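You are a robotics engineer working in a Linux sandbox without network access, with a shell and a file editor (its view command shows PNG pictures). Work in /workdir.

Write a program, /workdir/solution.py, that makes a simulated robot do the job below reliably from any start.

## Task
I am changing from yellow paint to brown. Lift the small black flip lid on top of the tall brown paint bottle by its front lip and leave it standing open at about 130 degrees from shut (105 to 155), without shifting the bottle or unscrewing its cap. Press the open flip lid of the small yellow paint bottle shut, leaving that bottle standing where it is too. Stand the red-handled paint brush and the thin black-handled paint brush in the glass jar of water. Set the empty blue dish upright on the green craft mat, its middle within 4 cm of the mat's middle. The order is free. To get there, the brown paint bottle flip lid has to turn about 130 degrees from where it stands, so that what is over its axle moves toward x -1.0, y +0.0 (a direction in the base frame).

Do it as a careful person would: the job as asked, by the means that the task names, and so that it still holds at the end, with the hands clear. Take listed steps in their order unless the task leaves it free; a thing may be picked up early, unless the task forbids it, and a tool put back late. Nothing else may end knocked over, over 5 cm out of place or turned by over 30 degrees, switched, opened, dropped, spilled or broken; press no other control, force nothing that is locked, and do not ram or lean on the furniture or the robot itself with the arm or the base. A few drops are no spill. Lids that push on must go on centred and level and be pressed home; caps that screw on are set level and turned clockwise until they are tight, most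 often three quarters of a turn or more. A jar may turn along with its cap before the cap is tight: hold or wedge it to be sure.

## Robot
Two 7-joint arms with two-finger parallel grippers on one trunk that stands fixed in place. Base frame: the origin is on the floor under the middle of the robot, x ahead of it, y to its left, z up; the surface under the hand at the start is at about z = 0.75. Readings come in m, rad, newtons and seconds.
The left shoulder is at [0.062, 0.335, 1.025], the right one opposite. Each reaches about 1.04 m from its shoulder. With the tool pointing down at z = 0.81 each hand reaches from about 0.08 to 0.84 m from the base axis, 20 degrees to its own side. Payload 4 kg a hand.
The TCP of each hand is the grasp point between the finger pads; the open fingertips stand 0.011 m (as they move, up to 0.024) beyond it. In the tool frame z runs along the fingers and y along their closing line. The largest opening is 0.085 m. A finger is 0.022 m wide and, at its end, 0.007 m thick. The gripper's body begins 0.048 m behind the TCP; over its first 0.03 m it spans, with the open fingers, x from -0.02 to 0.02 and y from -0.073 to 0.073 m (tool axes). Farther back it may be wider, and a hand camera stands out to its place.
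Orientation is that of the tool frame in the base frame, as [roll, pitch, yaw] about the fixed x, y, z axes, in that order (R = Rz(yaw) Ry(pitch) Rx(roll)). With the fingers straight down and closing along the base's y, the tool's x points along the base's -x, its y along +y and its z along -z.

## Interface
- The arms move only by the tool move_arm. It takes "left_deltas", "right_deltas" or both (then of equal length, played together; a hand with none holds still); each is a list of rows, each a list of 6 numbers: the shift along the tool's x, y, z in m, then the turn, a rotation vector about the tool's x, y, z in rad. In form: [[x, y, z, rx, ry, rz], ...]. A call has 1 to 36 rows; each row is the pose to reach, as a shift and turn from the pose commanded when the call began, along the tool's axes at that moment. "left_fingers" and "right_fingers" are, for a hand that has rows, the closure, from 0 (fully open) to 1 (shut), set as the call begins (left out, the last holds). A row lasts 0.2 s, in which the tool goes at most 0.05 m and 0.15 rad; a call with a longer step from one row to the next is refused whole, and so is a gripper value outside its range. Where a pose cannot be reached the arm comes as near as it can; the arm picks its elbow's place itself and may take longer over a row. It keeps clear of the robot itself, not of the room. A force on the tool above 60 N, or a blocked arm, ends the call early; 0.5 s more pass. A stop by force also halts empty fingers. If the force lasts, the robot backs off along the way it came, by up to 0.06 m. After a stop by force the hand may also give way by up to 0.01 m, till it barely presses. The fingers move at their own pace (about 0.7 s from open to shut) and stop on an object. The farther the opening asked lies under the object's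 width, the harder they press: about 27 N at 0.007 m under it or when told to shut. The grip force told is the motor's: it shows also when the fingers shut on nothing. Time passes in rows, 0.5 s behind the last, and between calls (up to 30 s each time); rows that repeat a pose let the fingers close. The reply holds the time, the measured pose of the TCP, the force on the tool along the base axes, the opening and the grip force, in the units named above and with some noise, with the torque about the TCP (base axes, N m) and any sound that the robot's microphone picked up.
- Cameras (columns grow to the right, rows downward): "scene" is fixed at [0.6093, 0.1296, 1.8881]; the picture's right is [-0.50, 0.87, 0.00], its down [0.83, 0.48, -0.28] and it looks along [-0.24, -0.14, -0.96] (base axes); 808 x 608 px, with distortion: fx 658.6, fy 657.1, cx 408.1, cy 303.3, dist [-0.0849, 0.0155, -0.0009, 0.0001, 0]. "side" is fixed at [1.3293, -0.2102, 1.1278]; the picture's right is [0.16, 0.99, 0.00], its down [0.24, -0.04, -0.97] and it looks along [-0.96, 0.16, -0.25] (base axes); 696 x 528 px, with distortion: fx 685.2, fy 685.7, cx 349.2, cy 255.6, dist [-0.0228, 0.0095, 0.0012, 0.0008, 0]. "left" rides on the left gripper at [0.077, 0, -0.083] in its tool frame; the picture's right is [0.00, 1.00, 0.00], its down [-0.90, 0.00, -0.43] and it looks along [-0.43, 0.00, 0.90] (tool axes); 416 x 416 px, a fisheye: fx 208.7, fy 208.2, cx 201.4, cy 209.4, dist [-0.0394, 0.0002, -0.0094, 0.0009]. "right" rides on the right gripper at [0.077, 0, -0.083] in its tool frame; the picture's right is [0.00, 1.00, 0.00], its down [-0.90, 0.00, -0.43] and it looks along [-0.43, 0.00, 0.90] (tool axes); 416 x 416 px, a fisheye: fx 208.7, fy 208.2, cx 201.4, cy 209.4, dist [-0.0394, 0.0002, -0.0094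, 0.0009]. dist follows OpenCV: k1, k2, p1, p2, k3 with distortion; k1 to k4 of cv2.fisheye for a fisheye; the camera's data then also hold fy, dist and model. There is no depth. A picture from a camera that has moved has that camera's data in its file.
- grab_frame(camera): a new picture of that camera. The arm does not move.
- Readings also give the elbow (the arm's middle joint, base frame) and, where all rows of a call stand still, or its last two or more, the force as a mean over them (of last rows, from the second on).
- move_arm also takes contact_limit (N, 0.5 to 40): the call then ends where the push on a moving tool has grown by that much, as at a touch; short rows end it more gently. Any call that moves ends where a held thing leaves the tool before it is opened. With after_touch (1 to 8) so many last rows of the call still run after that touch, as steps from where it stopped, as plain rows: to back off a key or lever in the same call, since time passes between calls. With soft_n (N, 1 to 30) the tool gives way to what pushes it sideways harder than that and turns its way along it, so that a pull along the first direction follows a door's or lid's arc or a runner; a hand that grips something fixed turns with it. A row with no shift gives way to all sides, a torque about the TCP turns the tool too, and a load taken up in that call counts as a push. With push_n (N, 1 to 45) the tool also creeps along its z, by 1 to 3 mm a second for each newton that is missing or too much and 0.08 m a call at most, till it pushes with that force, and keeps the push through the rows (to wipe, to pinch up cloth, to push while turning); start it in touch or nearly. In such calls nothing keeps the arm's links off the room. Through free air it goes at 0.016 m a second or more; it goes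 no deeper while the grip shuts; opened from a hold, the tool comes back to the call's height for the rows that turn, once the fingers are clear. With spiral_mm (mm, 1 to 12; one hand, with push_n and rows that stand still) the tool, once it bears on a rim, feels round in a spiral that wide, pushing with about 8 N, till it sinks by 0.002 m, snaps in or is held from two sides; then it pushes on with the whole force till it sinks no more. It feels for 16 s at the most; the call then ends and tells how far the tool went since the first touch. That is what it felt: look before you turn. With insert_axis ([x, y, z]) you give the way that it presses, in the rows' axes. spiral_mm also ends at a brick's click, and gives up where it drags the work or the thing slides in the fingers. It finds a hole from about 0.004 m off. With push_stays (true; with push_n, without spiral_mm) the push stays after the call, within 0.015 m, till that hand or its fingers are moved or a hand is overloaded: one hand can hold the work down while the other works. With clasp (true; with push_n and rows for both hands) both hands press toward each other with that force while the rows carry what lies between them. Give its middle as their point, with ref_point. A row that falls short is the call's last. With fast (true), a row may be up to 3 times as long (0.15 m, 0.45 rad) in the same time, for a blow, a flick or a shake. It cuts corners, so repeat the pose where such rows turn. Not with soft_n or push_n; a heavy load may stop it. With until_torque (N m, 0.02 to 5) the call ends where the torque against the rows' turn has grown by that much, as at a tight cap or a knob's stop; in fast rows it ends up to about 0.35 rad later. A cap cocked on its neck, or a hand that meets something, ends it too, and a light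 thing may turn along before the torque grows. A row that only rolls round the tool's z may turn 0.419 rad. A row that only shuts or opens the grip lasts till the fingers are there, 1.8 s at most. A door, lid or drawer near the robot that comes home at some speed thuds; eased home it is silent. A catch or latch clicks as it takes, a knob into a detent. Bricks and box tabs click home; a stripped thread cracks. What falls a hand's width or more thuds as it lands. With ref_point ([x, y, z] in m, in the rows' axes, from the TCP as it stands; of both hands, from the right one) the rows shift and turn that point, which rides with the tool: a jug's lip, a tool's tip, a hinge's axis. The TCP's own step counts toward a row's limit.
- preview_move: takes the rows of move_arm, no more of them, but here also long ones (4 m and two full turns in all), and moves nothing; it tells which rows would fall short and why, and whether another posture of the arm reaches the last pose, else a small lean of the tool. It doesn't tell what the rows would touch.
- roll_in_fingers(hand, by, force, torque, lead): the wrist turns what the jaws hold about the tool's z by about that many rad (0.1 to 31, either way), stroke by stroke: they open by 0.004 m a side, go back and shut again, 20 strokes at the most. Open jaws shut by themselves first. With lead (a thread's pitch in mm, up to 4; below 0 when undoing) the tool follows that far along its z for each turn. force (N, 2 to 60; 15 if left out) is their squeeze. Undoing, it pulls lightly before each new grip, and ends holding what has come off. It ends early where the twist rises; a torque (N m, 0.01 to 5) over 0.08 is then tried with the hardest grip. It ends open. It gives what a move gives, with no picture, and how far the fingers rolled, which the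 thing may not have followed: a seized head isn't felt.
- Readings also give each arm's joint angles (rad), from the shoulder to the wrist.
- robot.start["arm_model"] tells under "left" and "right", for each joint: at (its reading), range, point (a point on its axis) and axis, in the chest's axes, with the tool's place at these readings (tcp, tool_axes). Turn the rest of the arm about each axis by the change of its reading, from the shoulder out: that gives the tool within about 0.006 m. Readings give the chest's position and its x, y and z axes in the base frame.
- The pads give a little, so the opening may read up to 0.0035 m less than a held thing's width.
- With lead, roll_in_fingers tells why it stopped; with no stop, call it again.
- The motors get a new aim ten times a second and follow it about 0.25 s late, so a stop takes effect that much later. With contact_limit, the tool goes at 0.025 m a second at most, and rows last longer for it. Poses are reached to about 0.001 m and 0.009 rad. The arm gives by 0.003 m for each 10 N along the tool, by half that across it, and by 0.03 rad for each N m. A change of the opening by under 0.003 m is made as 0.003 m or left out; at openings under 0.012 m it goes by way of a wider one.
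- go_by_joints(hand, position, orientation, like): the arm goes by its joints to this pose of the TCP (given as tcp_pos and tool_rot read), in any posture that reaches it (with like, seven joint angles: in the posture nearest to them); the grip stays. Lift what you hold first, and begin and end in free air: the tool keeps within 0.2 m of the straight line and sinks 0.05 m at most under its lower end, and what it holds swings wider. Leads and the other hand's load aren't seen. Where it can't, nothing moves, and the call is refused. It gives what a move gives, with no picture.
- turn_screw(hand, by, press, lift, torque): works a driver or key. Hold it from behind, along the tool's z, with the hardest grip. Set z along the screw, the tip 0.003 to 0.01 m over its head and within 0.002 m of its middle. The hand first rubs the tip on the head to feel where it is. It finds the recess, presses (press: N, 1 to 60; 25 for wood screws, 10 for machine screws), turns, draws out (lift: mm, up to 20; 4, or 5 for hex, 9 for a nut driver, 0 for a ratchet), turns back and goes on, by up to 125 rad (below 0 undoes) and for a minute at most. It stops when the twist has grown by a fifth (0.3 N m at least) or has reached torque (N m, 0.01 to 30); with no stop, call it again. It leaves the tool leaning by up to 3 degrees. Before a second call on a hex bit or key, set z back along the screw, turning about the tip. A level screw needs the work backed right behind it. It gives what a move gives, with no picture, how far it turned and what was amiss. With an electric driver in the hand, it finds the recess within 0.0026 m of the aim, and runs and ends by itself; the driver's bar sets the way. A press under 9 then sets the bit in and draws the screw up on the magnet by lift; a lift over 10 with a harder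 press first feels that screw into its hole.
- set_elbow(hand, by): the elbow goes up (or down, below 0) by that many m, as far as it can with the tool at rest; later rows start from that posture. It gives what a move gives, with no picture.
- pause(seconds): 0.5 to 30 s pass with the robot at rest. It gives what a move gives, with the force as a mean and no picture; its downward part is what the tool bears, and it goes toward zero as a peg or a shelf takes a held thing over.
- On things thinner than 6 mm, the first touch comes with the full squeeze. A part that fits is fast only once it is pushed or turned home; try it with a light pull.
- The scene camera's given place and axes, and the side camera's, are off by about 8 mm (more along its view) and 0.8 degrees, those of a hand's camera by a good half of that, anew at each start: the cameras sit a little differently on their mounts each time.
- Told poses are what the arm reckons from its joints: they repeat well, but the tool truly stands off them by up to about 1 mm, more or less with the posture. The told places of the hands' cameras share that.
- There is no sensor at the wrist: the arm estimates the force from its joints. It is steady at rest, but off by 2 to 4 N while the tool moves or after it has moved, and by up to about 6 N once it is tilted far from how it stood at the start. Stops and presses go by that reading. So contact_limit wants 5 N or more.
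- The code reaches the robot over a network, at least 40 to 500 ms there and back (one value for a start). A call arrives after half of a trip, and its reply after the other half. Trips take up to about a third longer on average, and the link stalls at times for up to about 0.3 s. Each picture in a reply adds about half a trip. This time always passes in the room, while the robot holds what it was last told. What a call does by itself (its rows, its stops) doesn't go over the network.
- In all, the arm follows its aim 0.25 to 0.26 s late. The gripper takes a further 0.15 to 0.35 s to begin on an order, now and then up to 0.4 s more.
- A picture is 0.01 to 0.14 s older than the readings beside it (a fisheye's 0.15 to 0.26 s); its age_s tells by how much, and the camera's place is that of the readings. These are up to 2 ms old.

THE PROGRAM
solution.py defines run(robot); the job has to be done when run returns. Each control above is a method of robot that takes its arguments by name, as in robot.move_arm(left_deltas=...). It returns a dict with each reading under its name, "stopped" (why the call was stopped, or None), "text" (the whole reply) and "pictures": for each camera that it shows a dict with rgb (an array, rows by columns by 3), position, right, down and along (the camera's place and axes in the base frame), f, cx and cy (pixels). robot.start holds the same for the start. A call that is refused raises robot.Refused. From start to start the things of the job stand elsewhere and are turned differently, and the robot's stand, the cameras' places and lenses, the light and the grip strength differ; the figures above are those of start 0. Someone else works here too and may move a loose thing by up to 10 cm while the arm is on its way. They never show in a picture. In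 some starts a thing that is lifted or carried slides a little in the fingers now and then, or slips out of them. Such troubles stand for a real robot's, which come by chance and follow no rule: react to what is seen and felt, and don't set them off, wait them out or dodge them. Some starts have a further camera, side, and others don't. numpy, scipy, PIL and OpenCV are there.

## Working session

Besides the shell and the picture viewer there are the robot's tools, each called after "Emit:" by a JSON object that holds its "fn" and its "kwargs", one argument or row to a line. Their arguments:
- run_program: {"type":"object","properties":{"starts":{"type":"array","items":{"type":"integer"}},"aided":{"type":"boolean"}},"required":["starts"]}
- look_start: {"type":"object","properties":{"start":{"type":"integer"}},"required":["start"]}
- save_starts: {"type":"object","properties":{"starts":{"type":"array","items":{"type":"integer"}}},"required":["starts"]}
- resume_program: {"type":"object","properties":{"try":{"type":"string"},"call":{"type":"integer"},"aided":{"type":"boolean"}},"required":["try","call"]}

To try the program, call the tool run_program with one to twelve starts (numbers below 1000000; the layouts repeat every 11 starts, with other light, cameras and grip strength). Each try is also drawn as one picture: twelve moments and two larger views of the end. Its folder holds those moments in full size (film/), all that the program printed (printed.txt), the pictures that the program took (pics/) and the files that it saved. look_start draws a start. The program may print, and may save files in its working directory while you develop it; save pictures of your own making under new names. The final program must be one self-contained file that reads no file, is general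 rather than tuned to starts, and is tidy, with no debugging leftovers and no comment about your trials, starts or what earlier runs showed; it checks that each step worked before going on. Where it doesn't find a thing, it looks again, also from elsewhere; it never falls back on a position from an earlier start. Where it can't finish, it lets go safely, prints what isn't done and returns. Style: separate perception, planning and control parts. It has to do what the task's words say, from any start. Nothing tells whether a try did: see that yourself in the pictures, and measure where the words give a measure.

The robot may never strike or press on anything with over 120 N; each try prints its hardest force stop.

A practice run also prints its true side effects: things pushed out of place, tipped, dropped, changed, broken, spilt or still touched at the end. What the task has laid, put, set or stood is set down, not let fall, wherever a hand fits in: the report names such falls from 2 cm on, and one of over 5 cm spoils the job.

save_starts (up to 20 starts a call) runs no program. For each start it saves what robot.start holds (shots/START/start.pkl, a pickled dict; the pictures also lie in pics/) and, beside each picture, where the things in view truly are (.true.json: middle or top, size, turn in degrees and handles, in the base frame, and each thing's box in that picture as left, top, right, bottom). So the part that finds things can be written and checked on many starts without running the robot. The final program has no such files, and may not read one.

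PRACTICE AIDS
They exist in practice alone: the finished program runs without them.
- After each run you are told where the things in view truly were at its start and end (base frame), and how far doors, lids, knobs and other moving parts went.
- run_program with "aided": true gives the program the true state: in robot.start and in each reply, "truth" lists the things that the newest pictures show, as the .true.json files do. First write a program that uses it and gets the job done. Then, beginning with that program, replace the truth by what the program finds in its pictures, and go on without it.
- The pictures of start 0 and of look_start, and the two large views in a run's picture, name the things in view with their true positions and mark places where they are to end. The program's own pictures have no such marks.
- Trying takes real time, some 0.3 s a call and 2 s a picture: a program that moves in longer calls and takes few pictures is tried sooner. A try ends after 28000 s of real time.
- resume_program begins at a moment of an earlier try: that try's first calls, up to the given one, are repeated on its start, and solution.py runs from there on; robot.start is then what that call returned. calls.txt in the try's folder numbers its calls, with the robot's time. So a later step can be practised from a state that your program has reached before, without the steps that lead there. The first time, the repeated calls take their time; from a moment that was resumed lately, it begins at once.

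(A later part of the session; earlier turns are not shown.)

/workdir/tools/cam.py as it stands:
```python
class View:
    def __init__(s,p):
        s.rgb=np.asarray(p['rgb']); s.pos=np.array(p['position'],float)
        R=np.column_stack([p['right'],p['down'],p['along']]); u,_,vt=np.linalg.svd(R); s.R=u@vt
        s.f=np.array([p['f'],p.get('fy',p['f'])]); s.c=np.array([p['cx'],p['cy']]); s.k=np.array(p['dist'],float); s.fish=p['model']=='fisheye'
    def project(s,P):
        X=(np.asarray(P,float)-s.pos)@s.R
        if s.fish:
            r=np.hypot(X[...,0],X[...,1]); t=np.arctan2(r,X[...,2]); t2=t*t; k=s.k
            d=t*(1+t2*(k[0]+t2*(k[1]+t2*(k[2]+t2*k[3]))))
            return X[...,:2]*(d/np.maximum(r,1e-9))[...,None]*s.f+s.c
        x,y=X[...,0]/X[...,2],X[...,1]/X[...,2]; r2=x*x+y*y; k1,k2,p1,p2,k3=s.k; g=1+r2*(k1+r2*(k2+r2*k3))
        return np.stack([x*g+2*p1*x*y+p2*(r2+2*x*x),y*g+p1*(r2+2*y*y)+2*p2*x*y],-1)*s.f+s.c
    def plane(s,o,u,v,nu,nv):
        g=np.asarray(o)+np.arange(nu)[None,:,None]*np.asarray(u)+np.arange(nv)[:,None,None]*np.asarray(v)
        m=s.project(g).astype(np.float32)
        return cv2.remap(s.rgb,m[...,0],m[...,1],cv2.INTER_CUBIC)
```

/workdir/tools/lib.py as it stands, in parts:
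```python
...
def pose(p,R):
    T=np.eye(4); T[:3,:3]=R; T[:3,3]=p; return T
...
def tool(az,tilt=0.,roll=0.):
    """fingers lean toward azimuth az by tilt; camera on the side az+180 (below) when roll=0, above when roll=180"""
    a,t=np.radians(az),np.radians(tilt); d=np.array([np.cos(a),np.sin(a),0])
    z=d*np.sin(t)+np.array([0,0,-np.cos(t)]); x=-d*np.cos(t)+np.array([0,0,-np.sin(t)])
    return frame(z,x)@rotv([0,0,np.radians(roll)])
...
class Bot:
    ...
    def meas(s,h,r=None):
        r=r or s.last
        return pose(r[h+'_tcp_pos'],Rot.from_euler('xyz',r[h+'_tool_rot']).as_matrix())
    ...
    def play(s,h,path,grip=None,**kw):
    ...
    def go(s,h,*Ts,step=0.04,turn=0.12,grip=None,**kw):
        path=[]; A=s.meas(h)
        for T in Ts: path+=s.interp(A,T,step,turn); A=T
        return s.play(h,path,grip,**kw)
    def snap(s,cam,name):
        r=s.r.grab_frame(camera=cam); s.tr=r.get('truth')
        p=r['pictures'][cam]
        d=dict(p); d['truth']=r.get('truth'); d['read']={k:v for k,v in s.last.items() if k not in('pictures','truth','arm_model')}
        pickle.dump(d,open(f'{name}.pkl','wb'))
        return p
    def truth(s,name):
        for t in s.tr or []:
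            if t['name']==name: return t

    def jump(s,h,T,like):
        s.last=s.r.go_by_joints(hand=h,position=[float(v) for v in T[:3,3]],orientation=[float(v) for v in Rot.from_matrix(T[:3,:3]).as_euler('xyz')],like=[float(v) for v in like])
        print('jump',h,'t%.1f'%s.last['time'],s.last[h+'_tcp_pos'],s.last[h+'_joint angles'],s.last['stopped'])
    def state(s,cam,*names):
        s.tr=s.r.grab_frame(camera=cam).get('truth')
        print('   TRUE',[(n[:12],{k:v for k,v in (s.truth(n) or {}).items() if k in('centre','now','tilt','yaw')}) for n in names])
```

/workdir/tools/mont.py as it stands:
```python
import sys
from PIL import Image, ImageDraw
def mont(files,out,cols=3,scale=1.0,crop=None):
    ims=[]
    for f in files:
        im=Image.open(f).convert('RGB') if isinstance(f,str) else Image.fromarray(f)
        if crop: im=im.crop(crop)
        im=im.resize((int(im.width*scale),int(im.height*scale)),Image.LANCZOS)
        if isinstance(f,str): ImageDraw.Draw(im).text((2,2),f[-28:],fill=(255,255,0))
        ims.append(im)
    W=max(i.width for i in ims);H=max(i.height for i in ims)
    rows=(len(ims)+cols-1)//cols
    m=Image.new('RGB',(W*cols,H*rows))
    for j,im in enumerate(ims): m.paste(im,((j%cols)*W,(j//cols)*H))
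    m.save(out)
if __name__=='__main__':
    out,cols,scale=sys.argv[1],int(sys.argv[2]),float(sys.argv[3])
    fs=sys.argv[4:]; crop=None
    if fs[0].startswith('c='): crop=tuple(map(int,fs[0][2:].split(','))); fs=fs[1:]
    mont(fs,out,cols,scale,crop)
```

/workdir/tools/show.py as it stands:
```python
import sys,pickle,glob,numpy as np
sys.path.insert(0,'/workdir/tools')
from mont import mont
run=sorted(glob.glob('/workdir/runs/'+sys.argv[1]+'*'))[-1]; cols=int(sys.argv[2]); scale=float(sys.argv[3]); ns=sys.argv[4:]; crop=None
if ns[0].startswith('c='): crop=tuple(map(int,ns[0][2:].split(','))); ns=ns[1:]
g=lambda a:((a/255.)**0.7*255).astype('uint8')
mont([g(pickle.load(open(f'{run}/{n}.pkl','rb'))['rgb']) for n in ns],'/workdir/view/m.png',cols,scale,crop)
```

View /workdir/view/m.png

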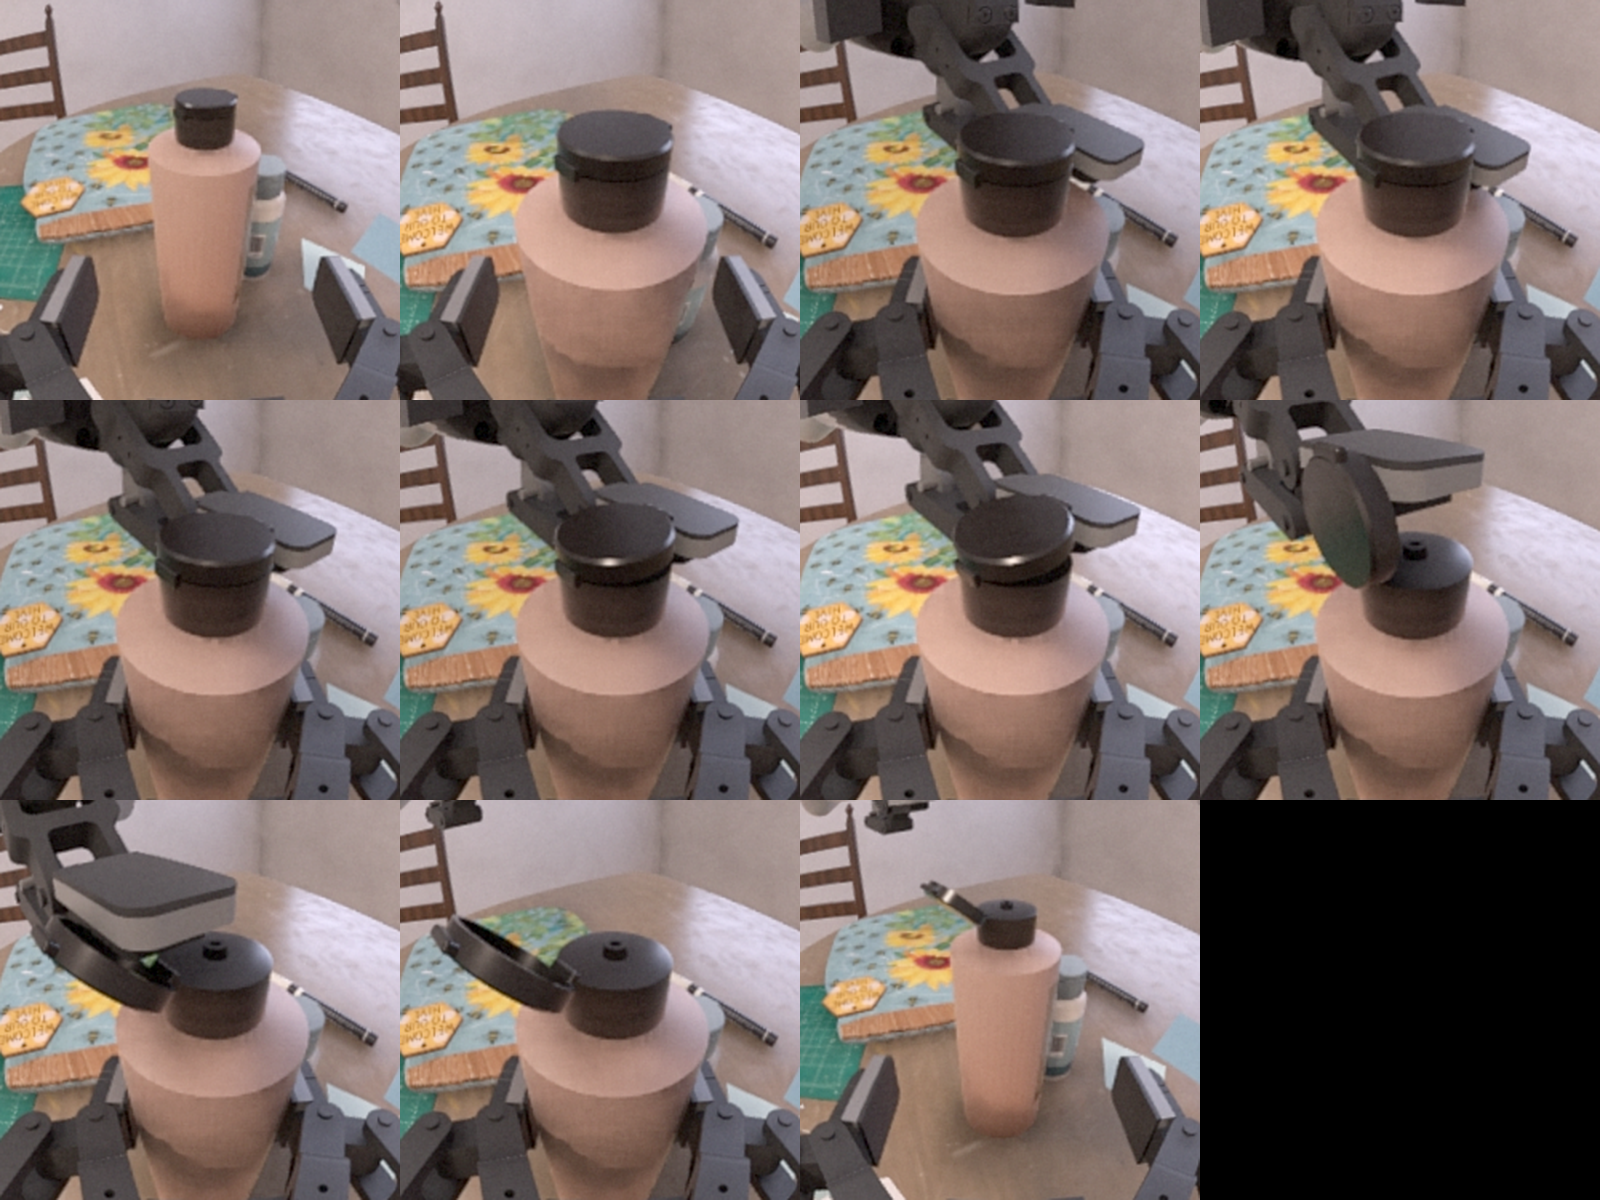

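```bash
cd /workdir; cat > /tmp/e4.py <<'E'
def run(robot):
    b=Bot(robot)
    N=('yellow paint bottle flip lid','yellow paint bottle cap')
    c=np.array([0.42,-0.2,0.]); f=np.array([np.cos(np.radians(10)),np.sin(np.radians(10)),0]); up=np.array([0,0,1.])
    b.jump('left',pose([0.43,0.0,1.05],tool(-90,70,180)),[-0.04,1.16,0.03,1.64,1.61,-1.61,-0.34])
    b.go('left',pose([0.41,-0.13,0.82],tool(-90,70,180)));b.snap('left','l0')
    R=tool(-80)
    def P(x,z): return pose(c+f*(x-0.007)+up*(z+0.024),R)
    b.go('right',P(-0.03,0.93),grip=1);b.go('right',P(-0.03,0.86),step=0.01);b.snap('left','l1');b.snap('right','r1')
    def arc(t,r=0.02,th=0.005):
        t=np.radians(t); return P(-0.0123+r*np.cos(t)-th*np.sin(t),0.842+r*np.sin(t)+th*np.cos(t))
    for i,(a,e) in enumerate(((105,90),(85,60),(55,30),(25,10))):
        b.go('right',*[arc(t) for t in range(a,e-1,-5)]);b.snap('left',f'l{i+2}');b.state('left',*N)
    b.go('right',P(0.008,0.840),step=0.001,contact_limit=6);b.snap('left','l6');b.state('left',*N)
    b.go('right',P(0.008,0.838),step=0.001,contact_limit=12);b.snap('left','l7');b.state('left',*N)
    b.go('right',P(0.008,0.92));b.snap('left','l8');b.state('left',*N);b.snap('right','r2')
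    b.go('left',pose([0.43,0.1,1.05],tool(-90,70,180)))
    d=np.array([0.505,-0.245,0.])
    b.go('right',pose(d+[0,0,0.9],tool(-45)),grip=0);b.go('right',pose(d+[0,0,0.81],tool(-45)));b.snap('right','d0')
    b.go('right',pose(d+[0,0,0.774],tool(-45)),step=0.01,contact_limit=8);b.snap('right','d1')
    b.play('right',[b.meas('right')]*5,grip=0.3);b.snap('right','d2');b.state('side','blue mixing dish')
    b.go('right',pose(d+[0,0,0.88],tool(-45)));b.snap('right','d3');b.snap('side','d4');b.state('side','blue mixing dish')
    b.go('right',pose(d+[0,0,0.88],tool(-45,30)));b.snap('right','d5');b.state('side','blue mixing dish')
    b.go('right',pose(d+[0,0,0.88],tool(-45)));b.go('right',pose(d+[0,0,0.77],tool(-45)),step=0.01,contact_limit=5);b.state('side','blue mixing dish')
    b.play('right',[b.meas('right')]*5,grip=0);b.go('right',pose(d+[0,0,0.88],tool(-45)))
E
cat tools/lib.py tools/kin.py /tmp/e4.py > solution.py
```

```text
(no output)
```

Emit:
{"fn": "run_program", "kwargs": {
  "starts": [0],
  "aided": true
}}

```text
start 0: the program ran to its end; ended at 56 s after 50 calls; force stops 0; side effects: none; picture: runs/006_start0/film.png
truly, at the start (base frame, m): brown paint bottle flip lid middle [0.537, 0.101, 0.9], turned to -0.0 degrees (shut 0.0, open 165.0); flat paint brush middle [0.564, -0.275, 0.754], turned -180.0 degrees; brush water jar middle [0.41, -0.329, 0.797], turned 6.0 degrees; round paint brush middle [0.679, -0.275, 0.754], turned -179.0 degrees; blue mixing dish middle [0.505, -0.245, 0.764], turned 90.0 degrees; green craft mat middle [0.403, 0.301, 0.751], turned 145.0 degrees; yellow paint bottle flip lid middle [0.403, -0.203, 0.855], turned to 100.0 degrees (shut 0.0, open 165.0); brown paint bottle cap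 middle [0.537, 0.101, 0.889], turned 90.0 degrees; brown paint bottle middle [0.537, 0.101, 0.821], turned 90.0 degrees; decoupage glue bottle flip lid middle [0.596, 0.11, 0.842], turned to -0.0 degrees (shut 0.0, open 165.0); decoupage glue bottle cap middle [0.595, 0.11, 0.832], turned 98.0 degrees; white paint bottle flip lid middle [0.391, -0.245, 0.846], turned to -0.0 degrees (shut 0.0, open 165.0); loaded glue stick middle [0.237, 0.011, 0.881], slid to 0.0 (shut 0.0, open 0.055); white paint bottle cap middle [0.39, -0.245, 0.835], turned 75.0 degrees; yellow paint bottle cap middle [0.42, -0.2, 0.835], turned 100.0 degrees; decoupage glue bottle middle [0.595, 0.11, 0.793], turned 98.0 degrees
truly, at the end (base frame, m): brown paint bottle flip lid middle [0.537, 0.101, 0.9], turned to -0.0 degrees (shut 0.0, open 165.0); flat paint brush middle [0.564, -0.275, 0.754], turned -180.0 degrees; brush water jar middle [0.41, -0.329, 0.797], turned 6.0 degrees; round paint brush middle [0.679, -0.275, 0.754], turned -179.0 degrees; blue mixing dish middle [0.504, -0.245, 0.764], turned 86.0 degrees; green craft mat middle [0.403, 0.301, 0.751], turned 145.0 degrees; yellow paint bottle flip lid middle [0.421, -0.2, 0.846], turned to -0.0 degrees (shut 0.0, open 165.0); yellow paint bottle cap middle [0.42, -0.2, 0.835], turned 100.0 degrees; white paint bottle flip lid middle [0.391, -0.245, 0.846], turned to -0.0 degrees (shut 0.0, open 165.0); white paint bottle cap middle [0.39, -0.245, 0.835], turned 75.0 degrees; yellow paint bottle middle [0.42, -0.2, 0.794], turned 100.0 degrees; white paint bottle middle [0.39, -0.245, 0.794], turned 75.0 degrees; yellow paint dish middle [0.515, -0.155, 0.764], turned 90.0 degrees; wooden plaque middle [0.625, -0.3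, 0.753], turned 94.0 degrees; brown paint bottle cap middle [0.537, 0.101, 0.889], turned 90.0 degrees; bare hexagon tag middle [0.635, -0.165, 0.752], turned 70.0 degrees
truly, parts that move: brown paint bottle flip lid turns from 0 (shut) to 165 (open) degrees: -0 at the start, -0 to -0 on the way, -0 at the end; yellow paint bottle flip lid turns from 0 (shut) to 165 (open) degrees: 100 at the start, -0 to 100 on the way, -0 at the end; decoupage glue bottle flip lid turns from 0 (shut) to 165 (open) degrees: -0 at the start, -0 to -0 on the way, -0 at the end; white paint bottle flip lid turns from 0 (shut) to 165 (open) degrees: -0 at the start, -0 to -0 on the way, -0 at the end; loaded glue stick slides from 0 (shut) to 55 (open) mm: 0 at the start, 0 to 0 on the way, 0 at the end
17.4 stopped in row 7 (right hand): the force on the tool changed by as much as was asked; the commanded pose now lies on the row's line, as far along as the tool got ["stopped in row 7 (right hand): the force on the tool changed by as much as was asked; the commanded pose now lies on the row's line, as far along as the tool got"]
   TRUE [('yellow paint', {'centre': [0.421, -0.2, 0.846], 'now': -0.0}), ('yellow paint', {'centre': [0.42, -0.2, 0.835], 'yaw': 100.0, 'tilt': 0})]
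right t31.3 [ 0.4196 -0.2003  0.9439] err [-1.4 -0.5 -0.1] 0.009 F [0.4, -1.1, 0.1] w 0.0 21.5  
   TRUE [('yellow paint', {'centre': [0.421, -0.2, 0.846], 'now': -0.0}), ('yellow paint', {'centre': [0.42, -0.2, 0.835], 'yaw': 100.0, 'tilt': 0})]
left t34.1 [0.4294 0.1014 1.0497] err [-0.6  1.4 -0.3] 0.006 F [-2.2, 1.2, -4.7] w 0.0851 0.0  
right t35.9 [ 0.5057 -0.2451  0.8993] err [ 0.7 -0.1 -0.7] 0.007 F [-0.3, -1.7, -0.4] w 0.0849 0.1  
right t37.1 [ 0.5049 -0.2451  0.8099] err [-0.1 -0.1 -0.1] 0.003 F [0.1, -0.6, -0.2] w 0.0849 0.0  
right t39.3 [ 0.5052 -0.2455  0.7741] err [ 0.2 -0.5  0.1] 0.007 F [1.5, 0.5, 0.7] w 0.0849 0.1  
right t41.6 [ 0.5051 -0.2454  0.7746] err [-0.1  0.1  0.5] 0.002 F [1.4, 0.2, 2.1] w 0.0713 27.0  
   TRUE [('blue mixing ', {'centre': [0.505, -0.245, 0.764], 'yaw': 90.0, 'tilt': 0})]
right t43.2 [ 0.505  -0.2451  0.88  ] err [ 0.  -0.1  0. ] 0.004 F [0.4, -1.3, -1.2] w 0.0713 26.4  
   TRUE [('blue mixing ', {'centre': [0.505, -0.244, 0.869], 'yaw': 90.0, 'tilt': 0})]
right t45.5 [ 0.5052 -0.2454  0.8791] err [ 0.2 -0.4 -0.9] 0.010 F [0.1, -1.4, -2.1] w 0.0713 26.6  
   TRUE [('blue mixing ', {'centre': [0.509, -0.248, 0.87], 'yaw': 86.0, 'tilt': 29})]
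right t47.4 [ 0.5051 -0.2442  0.8809] err [0.1 0.8 0.9] 0.004 F [-0.6, -0.4, -2.0] w 0.0713 26.5  
right t52.5 [ 0.504  -0.2456  0.775 ] err [-1.  -0.6  5. ] 0.005 F [-0.2, -0.2, 0.1] w 0.0704 25.0 stopped in row 12 (right hand): the force on the tool changed by as much as was asked; the commanded pose now lies on the row's line, as far along as the tool got ["stopped in row 12 (right hand): the force on the tool changed by as much as was asked; the commanded pose now lies on the row's line, as far along as the tool got"]
   TRUE [('blue mixing ', {'centre': [0.504, -0.245, 0.764], 'yaw': 86.0, 'tilt': 0})]
right t54.9 [ 0.5041 -0.2456  0.775 ] err [0.1 0.  0. ] 0.001 F [0.1, -0.1, -0.2] w 0.0851 0.1  
right t56.2 [ 0.5057 -0.2452  0.8801] err [ 0.7 -0.2  0.1] 0.005 F [-0.4, -0.8, -1.2] w 0.0851 0.1
```

```bash
cd /workdir; grep -v Warn runs/006_start0/printed.txt | cut -c1-260 | head -48; python3 tools/show.py 006 4 1.6 c=80,80,330,330 l0 l1 l2 l3 l4 l5 l6 l8 r1 r2 d0 d1 d2 d3 d5
```

```text
jump left t10.3 [0.4299, -0.0004, 1.0498] [-0.086, 0.463, -0.253, 2.039, 1.751, -1.124, -0.707] None
left t12.3 [ 0.4086 -0.1288  0.8193] err [-1.4  1.2 -0.7] 0.005 F [-2.6, 0.2, -4.5] w 0.0851 0.1  
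right t15.5 [ 0.3835 -0.2068  0.9532] err [-0.1 -0.4 -0.8] 0.007 F [0.1, -0.1, 1.2] w 0.0 21.5  
right t17.5 [ 0.3836 -0.2061  0.8852] err [0.  0.3 1.2] 0.002 F [0.7, 0.0, 0.4] w 0.0 21.9  
right t19.2 [ 0.3967 -0.2044  0.8856] err [ 0.6 -0.2 -0.4] 0.007 F [-0.1, -1.5, -0.6] w 0.0 22.4  
   TRUE [('yellow paint', {'centre': [0.407, -0.202, 0.856], 'now': 79.1}), ('yellow paint', {'centre': [0.42, -0.2, 0.835], 'yaw': 100.0, 'tilt': 0})]
right t21.4 [ 0.4062 -0.2026  0.8856] err [-0.4 -0.2 -0.2] 0.002 F [0.0, -0.1, 0.1] w 0.0 21.8  
   TRUE [('yellow paint', {'centre': [0.412, -0.201, 0.855], 'now': 60.3}), ('yellow paint', {'centre': [0.42, -0.2, 0.835], 'yaw': 100.0, 'tilt': 0})]
right t23.5 [ 0.4155 -0.2002  0.8803] err [-0.1  0.6 -0. ] 0.002 F [-0.2, -0.5, -0.4] w 0.0 21.3  
   TRUE [('yellow paint', {'centre': [0.417, -0.2, 0.852], 'now': 30.4}), ('yellow paint', {'centre': [0.42, -0.2, 0.835], 'yaw': 100.0, 'tilt': 0})]
right t25.2 [ 0.42   -0.2006  0.8744] err [ 0.5 -0.5  0. ] 0.002 F [-0.6, -1.1, -0.6] w 0.0 21.8  
   TRUE [('yellow paint', {'centre': [0.42, -0.2, 0.848], 'now': 9.2}), ('yellow paint', {'centre': [0.42, -0.2, 0.835], 'yaw': 100.0, 'tilt': 0})]
right t27.4 [ 0.4202 -0.2006  0.8719] err [-0.8 -0.8  7.9] 0.004 F [-0.7, -1.0, 1.4] w 0.0 17.0 stopped in row 7 (right hand): the force on the tool changed by as much as was asked; the commanded pose now lies on the row's line, as far along as the tool got ['
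   TRUE [('yellow paint', {'centre': [0.421, -0.199, 0.846], 'now': -0.0}), ('yellow paint', {'centre': [0.42, -0.2, 0.835], 'yaw': 100.0, 'tilt': 0})]
right t29.8 [ 0.4206 -0.2004  0.8719] err [-0.4 -0.6  9.9] 0.004 F [0.4, -0.5, 1.4] w 0.0 17.4 stopped in row 7 (right hand): the force on the tool changed by as much as was asked; the commanded pose now lies on the row's line, as far along as the tool got ["s
   TRUE [('yellow paint', {'centre': [0.421, -0.2, 0.846], 'now': -0.0}), ('yellow paint', {'centre': [0.42, -0.2, 0.835], 'yaw': 100.0, 'tilt': 0})]
right t31.3 [ 0.4196 -0.2003  0.9439] err [-1.4 -0.5 -0.1] 0.009 F [0.4, -1.1, 0.1] w 0.0 21.5  
   TRUE [('yellow paint', {'centre': [0.421, -0.2, 0.846], 'now': -0.0}), ('yellow paint', {'centre': [0.42, -0.2, 0.835], 'yaw': 100.0, 'tilt': 0})]
left t34.1 [0.4294 0.1014 1.0497] err [-0.6  1.4 -0.3] 0.006 F [-2.2, 1.2, -4.7] w 0.0851 0.0  
right t35.9 [ 0.5057 -0.2451  0.8993] err [ 0.7 -0.1 -0.7] 0.007 F [-0.3, -1.7, -0.4] w 0.0849 0.1  
right t37.1 [ 0.5049 -0.2451  0.8099] err [-0.1 -0.1 -0.1] 0.003 F [0.1, -0.6, -0.2] w 0.0849 0.0  
right t39.3 [ 0.5052 -0.2455  0.7741] err [ 0.2 -0.5  0.1] 0.007 F [1.5, 0.5, 0.7] w 0.0849 0.1  
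right t41.6 [ 0.5051 -0.2454  0.7746] err [-0.1  0.1  0.5] 0.002 F [1.4, 0.2, 2.1] w 0.0713 27.0  
   TRUE [('blue mixing ', {'centre': [0.505, -0.245, 0.764], 'yaw': 90.0, 'tilt': 0})]
right t43.2 [ 0.505  -0.2451  0.88  ] err [ 0.  -0.1  0. ] 0.004 F [0.4, -1.3, -1.2] w 0.0713 26.4  
   TRUE [('blue mixing ', {'centre': [0.505, -0.244, 0.869], 'yaw': 90.0, 'tilt': 0})]
right t45.5 [ 0.5052 -0.2454  0.8791] err [ 0.2 -0.4 -0.9] 0.010 F [0.1, -1.4, -2.1] w 0.0713 26.6  
   TRUE [('blue mixing ', {'centre': [0.509, -0.248, 0.87], 'yaw': 86.0, 'tilt': 29})]
right t47.4 [ 0.5051 -0.2442  0.8809] err [0.1 0.8 0.9] 0.004 F [-0.6, -0.4, -2.0] w 0.0713 26.5  
right t52.5 [ 0.504  -0.2456  0.775 ] err [-1.  -0.6  5. ] 0.005 F [-0.2, -0.2, 0.1] w 0.0704 25.0 stopped in row 12 (right hand): the force on the tool changed by as much as was asked; the commanded pose now lies on the row's line, as far along as the tool go
   TRUE [('blue mixing ', {'centre': [0.504, -0.245, 0.764], 'yaw': 86.0, 'tilt': 0})]
right t54.9 [ 0.5041 -0.2456  0.775 ] err [0.1 0.  0. ] 0.001 F [0.1, -0.1, -0.2] w 0.0851 0.1  
right t56.2 [ 0.5057 -0.2452  0.8801] err [ 0.7 -0.2  0.1] 0.005 F [-0.4, -0.8, -1.2] w 0.0851 0.1  
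```

View /workdir/view/m.png

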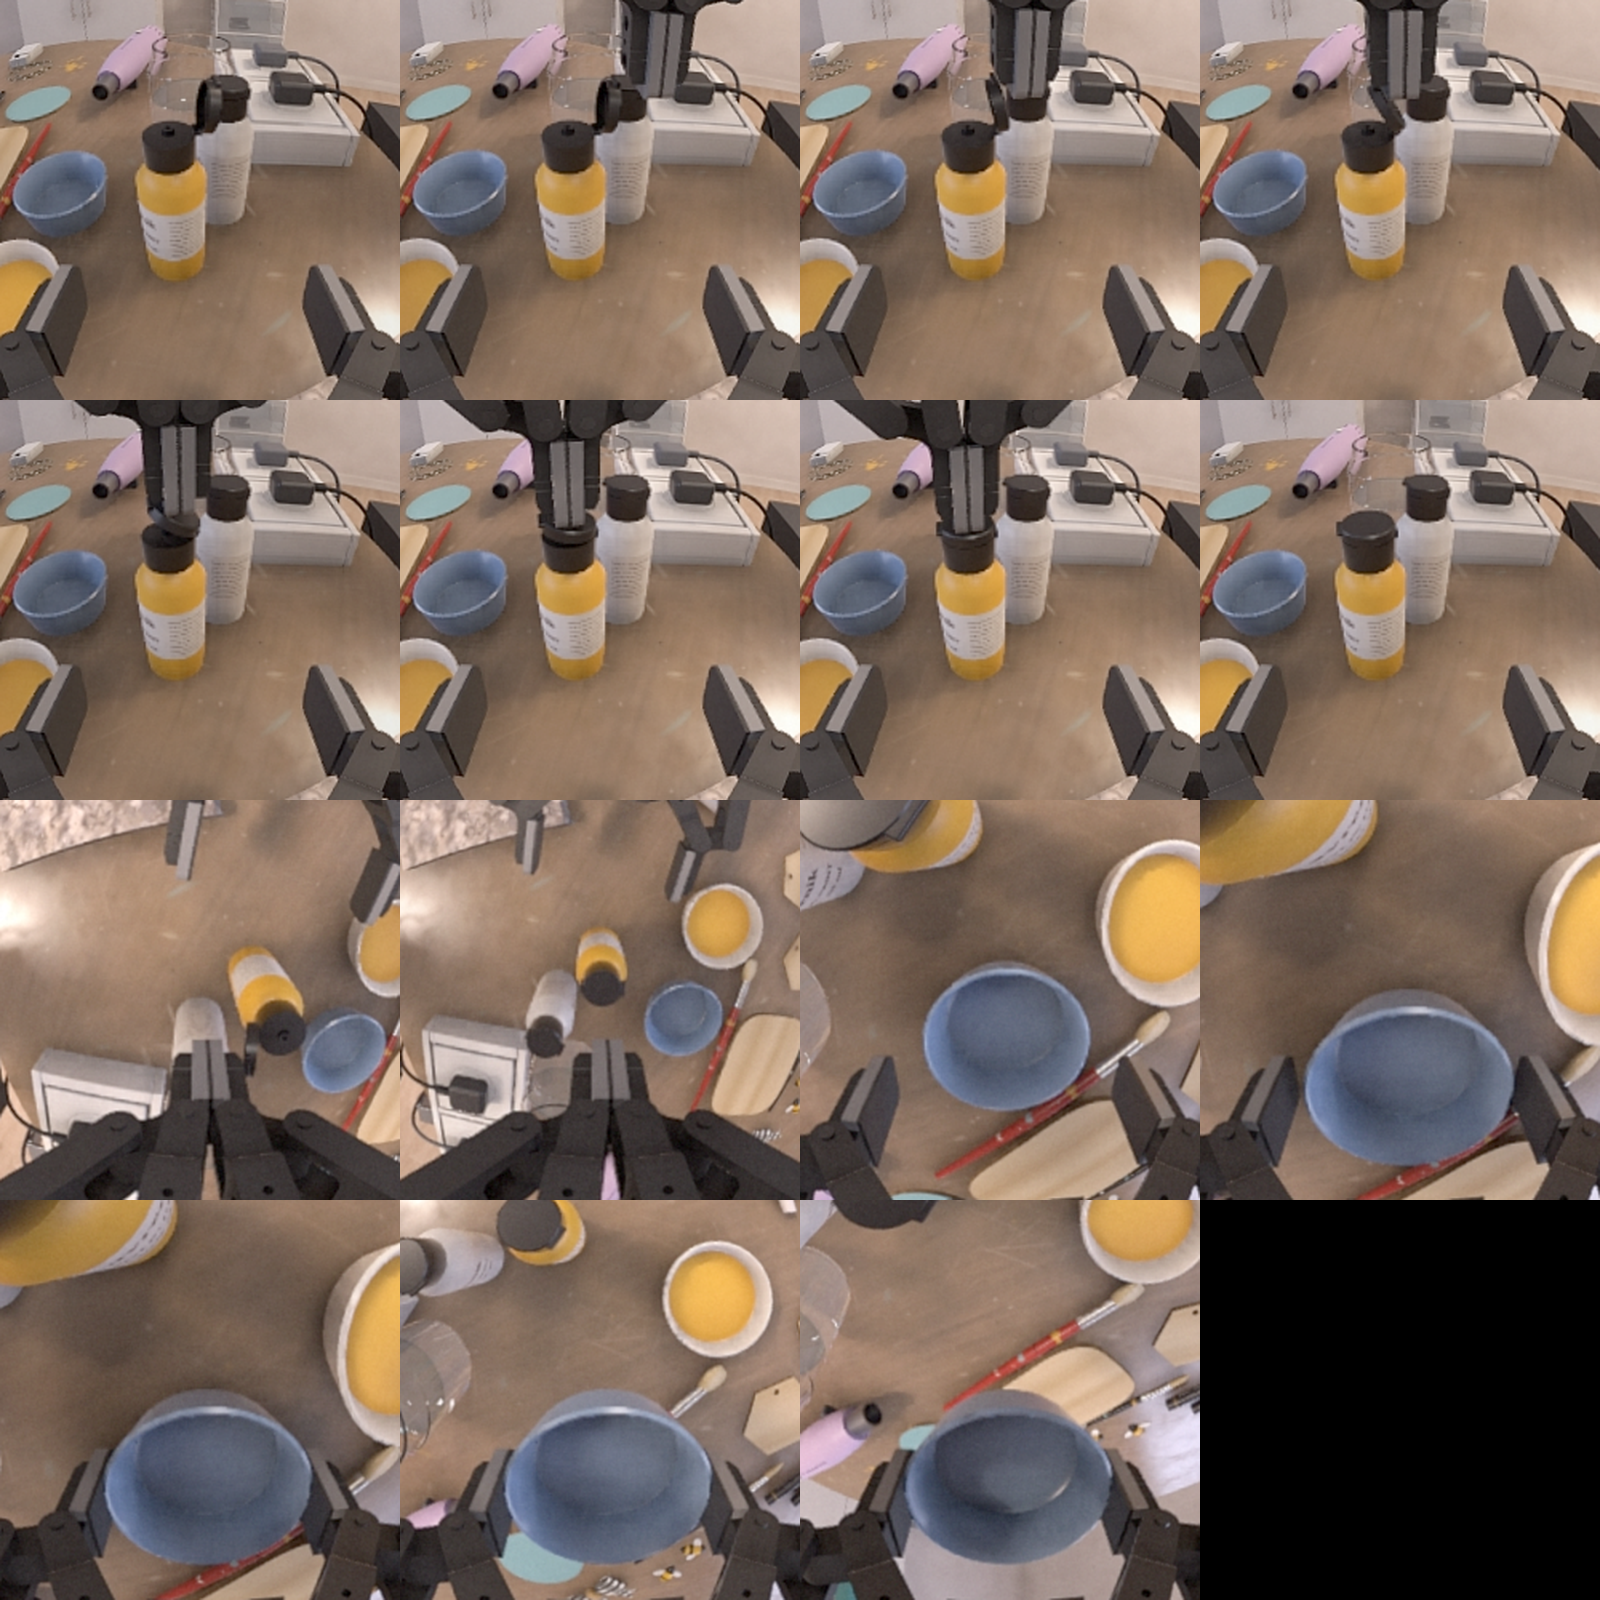

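```bash
cd /workdir; grep -i -o "[^']*click[^']*" runs/00[56]_start0/printed.txt | head; grep "t27.4" runs/006_start0/printed.txt; cat > /tmp/v.py <<'E'
exec(open('tools/lib.py').read()); exec(open('tools/cam.py').read())
import sys; sys.path.insert(0,'tools')
from mont import mont
L=lambda n,r='003':View(pickle.load(open(f'runs/{r}_start0/{n}.pkl','rb')))
def grid(im,px,step=0.005):
    im=im.copy(); n=int(round(step/px))
    im[::n,::4]=(0,255,0); im[::4,::n]=(0,255,0); return im
v=L('b5','002')
a=grid(v.plane([0.54,-0.39,0.754],[0,1.5e-4,0],[1.5e-4,0,0],1550,1150),1.5e-4,0.015)
mont([a],'view/m.png',1,1)
E
python3 /tmp/v.py
```

```text
runs/006_start0/printed.txt:heard: click
right t27.4 [ 0.4202 -0.2006  0.8719] err [-0.8 -0.8  7.9] 0.004 F [-0.7, -1.0, 1.4] w 0.0 17.0 stopped in row 7 (right hand): the force on the tool changed by as much as was asked; the commanded pose now lies on the row's line, as far along as the tool got ['heard: click', "stopped in row 7 (right hand): the force on the tool changed by as much as was asked; the commanded pose now lies on the row's line, as far along as the tool got"]
```

View /workdir/view/m.png

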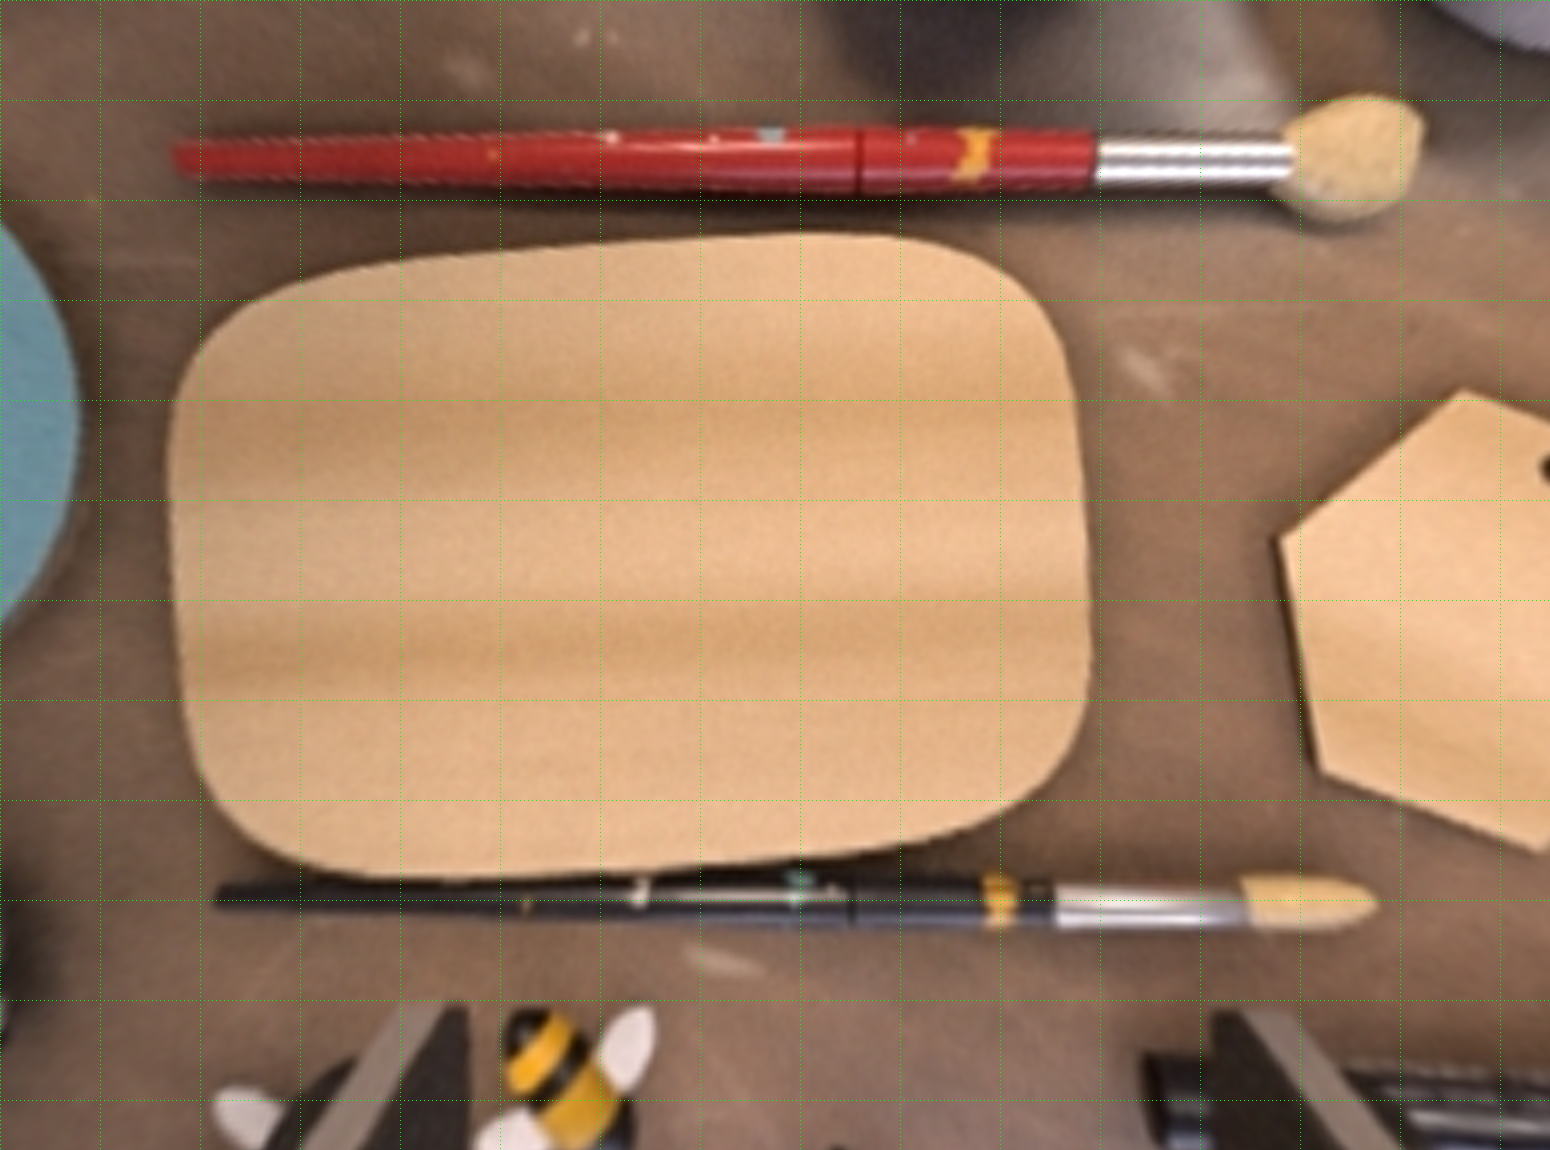

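```bash
cd /workdir; cat > /tmp/e5.py <<'E'
def run(robot):
    b=Bot(robot); h='right'
    jar=np.array([0.41,-0.329,0.75]); up=np.array([0,0,1.])
    b.jump('left',pose([0.5,0.05,1.05],tool(-90,70,180)),[-0.04,1.16,0.03,1.64,1.61,-1.61,-0.34])
    b.go('left',pose([0.6,-0.1,0.88],tool(-100,70,180)))
    def at(p,R,loc): return pose(np.asarray(p)-R@np.array(loc),R)
    def pick(p,az,tilt,w,name):
        R=tool(az,tilt,180); loc=[-0.011 if tilt else 0,0,0.0242]
        b.go(h,at(p+up*0.12,R,loc),grip=1-w/0.085); b.go(h,at(p+up*0.02,R,loc)); b.snap(h,name+'0')
        b.go(h,at(p-up*0.003,R,loc),step=0.002,contact_limit=5); T=b.meas(h); print('  tip z',(T@np.r_[loc,1])[:3]); b.snap(h,name+'1');b.snap('left',name+'2')
        T[2,3]+=0.0004
        b.play(h,[T]*6,grip=1); T=b.meas(h); T[2,3]+=0.02; b.go(h,T,step=0.005); b.snap(h,name+'3'); return T
    def stand(T,tipw,az,tilt,off,name):
        loc=(np.linalg.inv(T)@np.r_[tipw+up*0.02,1])[:3]; print('loc',loc)
        A=T.copy(); A[2,3]+=0.2; b.go(h,A); b.snap(h,name+'4')
        d=np.array([np.cos(np.radians(az)),np.sin(np.radians(az)),0]); s=np.cross(up,d)*off
        R=lambda lean:tool(az,90-tilt-lean)
        b.go(h,at(jar+s+up*0.125,R(15),loc)); b.snap(h,name+'5'); b.snap('side',name+'6'); b.state(h,name)
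        b.go(h,at(jar+s+up*0.085,R(15),loc),at(jar+s-d*0.012+up*0.04,R(17),loc),at(jar+s-d*0.018+up*0.015,R(22),loc),step=0.01);b.snap(h,name+'7');b.state(h,name,'brush water jar')
        b.go(h,at(jar+s-d*0.018+up*0.006,R(22),loc),step=0.002,contact_limit=5);b.snap(h,name+'8');b.state(h,name,'brush water jar')
        b.play(h,[b.meas(h)]*4,grip=0.7);b.state(h,name,'brush water jar')
        b.go(h,b.meas(h)@pose([0,0,-0.08],np.eye(3)),step=0.015);b.snap(h,name+'9');b.state(h,name,'brush water jar')
        A=b.meas(h);A[2,3]+=0.08;b.go(h,A)
    T=pick(np.array([0.564,-0.328,0.75]),90,25,0.014,'flat paint brush')
    stand(T,np.array([0.564,-0.18,0.755]),-150,25,0.005,'flat paint brush')
    T=pick(np.array([0.6795,-0.228,0.75]),90,0,0.015,'x')
    T[:3,3]+=[0,-0.06,0]; b.go(h,T); T[2,3]-=0.022; T2=T.copy(); T2[2,3]+=0.02; T2[0,3]+=0.115;b.go(h,T2);T[0,3]+=0.0
    T2[:3,3]=[0.76,-0.25,T2[2,3]]; b.go(h,T2); T2[2,3]-=0.022; b.go(h,T2,step=0.003,contact_limit=5); b.play(h,[b.meas(h)]*4,grip=0.8)
    A=b.meas(h);A[2,3]+=0.08;b.go(h,A);b.snap(h,'x4');b.state(h,'round paint brush')
    c=np.array(b.truth('round paint brush')['centre'])
    T=pick(np.array([c[0],c[1]-0.045,0.75]),90,15,0.02,'round paint brush')
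    stand(T,c+[0,0.09,0],0,15,0.016,'round paint brush')
E
cat tools/lib.py tools/kin.py /tmp/e5.py > solution.py; sed -i 's/,s.last\[.stopped.\] or ..,txt or ..)/,[t[:60] for t in txt] or "")/' solution.py tools/lib.py; grep -n "txt" tools/lib.py
```

```text
39:            txt=[l for l in s.last['text'].split('\n') if not l.startswith(('left_','right_','time','chest')) and 'joints allow' not in l]
40:            print(h,'t%.1f'%s.last['time'],M[:3,3].round(4),'err',(err*1000).round(1),'%.3f'%ang,'F',s.last[h+'_force'],'w',s.last[h+'_grip_width'],s.last[h+'_grip_force'],[t[:60] for t in txt] or "")
```

Emit:
{"fn": "run_program", "kwargs": {
  "starts": [0],
  "aided": true
}}

```text
start 0: the program crashed; ended at 85 s after 66 calls; force stops 0; side effects: none; picture: runs/007_start0/film.png
truly, at the start (base frame, m): brown paint bottle flip lid middle [0.537, 0.101, 0.9], turned to -0.0 degrees (shut 0.0, open 165.0); flat paint brush middle [0.564, -0.275, 0.754], turned -180.0 degrees; brush water jar middle [0.41, -0.329, 0.797], turned 6.0 degrees; round paint brush middle [0.679, -0.275, 0.754], turned -179.0 degrees; blue mixing dish middle [0.505, -0.245, 0.764], turned 90.0 degrees; green craft mat middle [0.403, 0.301, 0.751], turned 145.0 degrees; yellow paint bottle flip lid middle [0.403, -0.203, 0.855], turned to 100.0 degrees (shut 0.0, open 165.0); brown paint bottle cap middle [0.537, 0.101, 0.889], turned 90.0 degrees; brown paint bottle middle [0.537, 0.101, 0.821], turned 90.0 degrees; decoupage glue bottle flip lid middle [0.596, 0.11, 0.842], turned to -0.0 degrees (shut 0.0, open 165.0); decoupage glue bottle cap middle [0.595, 0.11, 0.832], turned 98.0 degrees; white paint bottle flip lid middle [0.391, -0.245, 0.846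], turned to -0.0 degrees (shut 0.0, open 165.0); loaded glue stick middle [0.237, 0.011, 0.881], slid to 0.0 (shut 0.0, open 0.055); white paint bottle cap middle [0.39, -0.245, 0.835], turned 75.0 degrees; yellow paint bottle cap middle [0.42, -0.2, 0.835], turned 100.0 degrees; decoupage glue bottle middle [0.595, 0.11, 0.793], turned 98.0 degrees
truly, at the end (base frame, m): brown paint bottle flip lid middle [0.537, 0.101, 0.9], turned to -0.0 degrees (shut 0.0, open 165.0); flat paint brush middle [0.571, -0.293, 0.754], turned -179.0 degrees; brush water jar middle [0.41, -0.329, 0.797], turned 6.0 degrees; round paint brush middle [0.776, -0.323, 0.754], turned -3.0 degrees; blue mixing dish middle [0.505, -0.245, 0.764], turned 90.0 degrees; green craft mat middle [0.403, 0.301, 0.751], turned 145.0 degrees; yellow paint bottle flip lid middle [0.403, -0.203, 0.855], turned to 100.0 degrees (shut 0.0, open 165.0); bare hexagon tag middle [0.605, -0.085, 0.752], turned 102.0 degrees; bare hexagon tag middle [0.635, -0.165, 0.752], turned 70.0 degrees; yellow paint dish middle [0.515, -0.155, 0.764], turned 90.0 degrees; gold marker cap middle [0.714, -0.102, 0.758], turned 177.0 degrees; white paint bottle flip lid middle [0.391, -0.245, 0.846], turned to -0.0 degrees (shut 0.0, open 165.0); gold paint marker middle [0.711, -0.156, 0.757], turned 177.0 degrees; pink mixing cup middle [0.509, -0.008, 0.758], turned 90.0 degrees; black marker cap middle [0.732, -0.082, 0.758], turned -177.0 degrees; white paint bottle cap middle [0.39, -0.245, 0.835], turned 75.0 degrees
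truly, parts that move: brown paint bottle flip lid turns from 0 (shut) to 165 (open) degrees: -0 at the start, -0 to -0 on the way, -0 at the end; yellow paint bottle flip lid turns from 0 (shut) to 165 (open) degrees: 100 at the start, 100 to 100 on the way, 100 at the end; decoupage glue bottle flip lid turns from 0 (shut) to 165 (open) degrees: -0 at the start, -0 to -0 on the way, -0 at the end; white paint bottle flip lid turns from 0 (shut) to 165 (open) degrees: -0 at the start, -0 to -0 on the way, -0 at the end; loaded glue stick slides from 0 (shut) to 55 (open) mm: 0 at the start, 0 to 0 on the way, 0 at the end
0.2 2.9] 0.004 F [0.3, 0.4, 0.9] w 0.02 0.1 ['stopped in row 11 (right hand): the force on the tool change']
  tip z [ 0.76051523 -0.34186135  0.74989435]
right t72.8 [ 0.7605 -0.3373  0.7763] err [ 0.   0.1 -0.2] 0.004 F [0.3, 0.0, 0.6] w 0.0055 25.1 
right t74.4 [ 0.7602 -0.3372  0.7967] err [-0.3  0.1  0.4] 0.002 F [-0.2, -0.1, -0.7] w 0.0055 25.1 
loc [ 0.12018587 -0.00083173  0.0550481 ]
right t76.2 [ 0.7601 -0.3372  0.9292] err [ -0.4   0.1 -67.1] 0.002 F [-0.3, 0.7, -1.3] w 0.0 21.4 ['right hand out of reach, approached as far as the arm can: r', 'heard: thud', 'stopped in row 4 (right hand): the held thing left the tool;']
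right t81.3 [ 0.4705 -0.3157  0.9957] err [ 48.1  -3.5 -10.9] 0.279 F [-0.4, -1.5, -1.3] w 0.0 21.7 ['right hand out of reach, approached as far as the arm can: r']
   TRUE [('round paint ', {'centre': [0.776, -0.323, 0.754], 'yaw': -3.0, 'tilt': 89})]
right t82.5 [ 0.4708 -0.3158  0.9956] err [ 50.4  -3.6 101.5] 0.242 F [-0.4, -1.6, -1.2] w 0.0 21.7 ['right hand out of reach, approached as far as the arm can: r']
   TRUE [('round paint ', {'centre': [0.776, -0.323, 0.754], 'yaw': -3.0, 'tilt': 89}), ('brush water ', {'centre': [0.41, -0.329, 0.797], 'yaw': 6.0, 'tilt': 0})]
right t85.1 [ 0.4685 -0.3159  0.9903] err [27.5 -2.2 59.9] 0.127 F [0.9, -3.0, 0.3] w 0.0 21.6 ['right hand out of reach, approached as far as the arm can: r']
Traceback (most recent call last):
  File "solution.py", line 135, in run
    stand(T,c+[0,0.09,0],0,15,0.016,'round paint brush')
    ~~~~~^^^^^^^^^^^^^^^^^^^^^^^^^^^^^^^^^^^^^^^^^^^^^^^
  File "solution.py", line 123, in stand
    b.go(h,at(jar+s-d*0.018+up*0.006,R(22),loc),step=0.002,contact_limit=5);b.snap(h,name+'8');b.state(h,name,'brush water jar')
    ~~~~^^^^^^^^^^^^^^^^^^^^^^^^^^^^^^^^^^^^^^^^^^^^^^^^^^^^^^^^^^^^^^^^^^^
  File "solution.py", line 48, in go
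    return s.play(h,path,grip,**kw)
           ~~~~~~^^^^^^^^^^^^^^^^^^
  File "solution.py", line 36, in play
    s.last=s.r.move_arm(**a,**kw)
           ~~~~~~~~~~~~^^^^^^^^^^
Refused: row 1 steps farther than a row can; nothing moved
```

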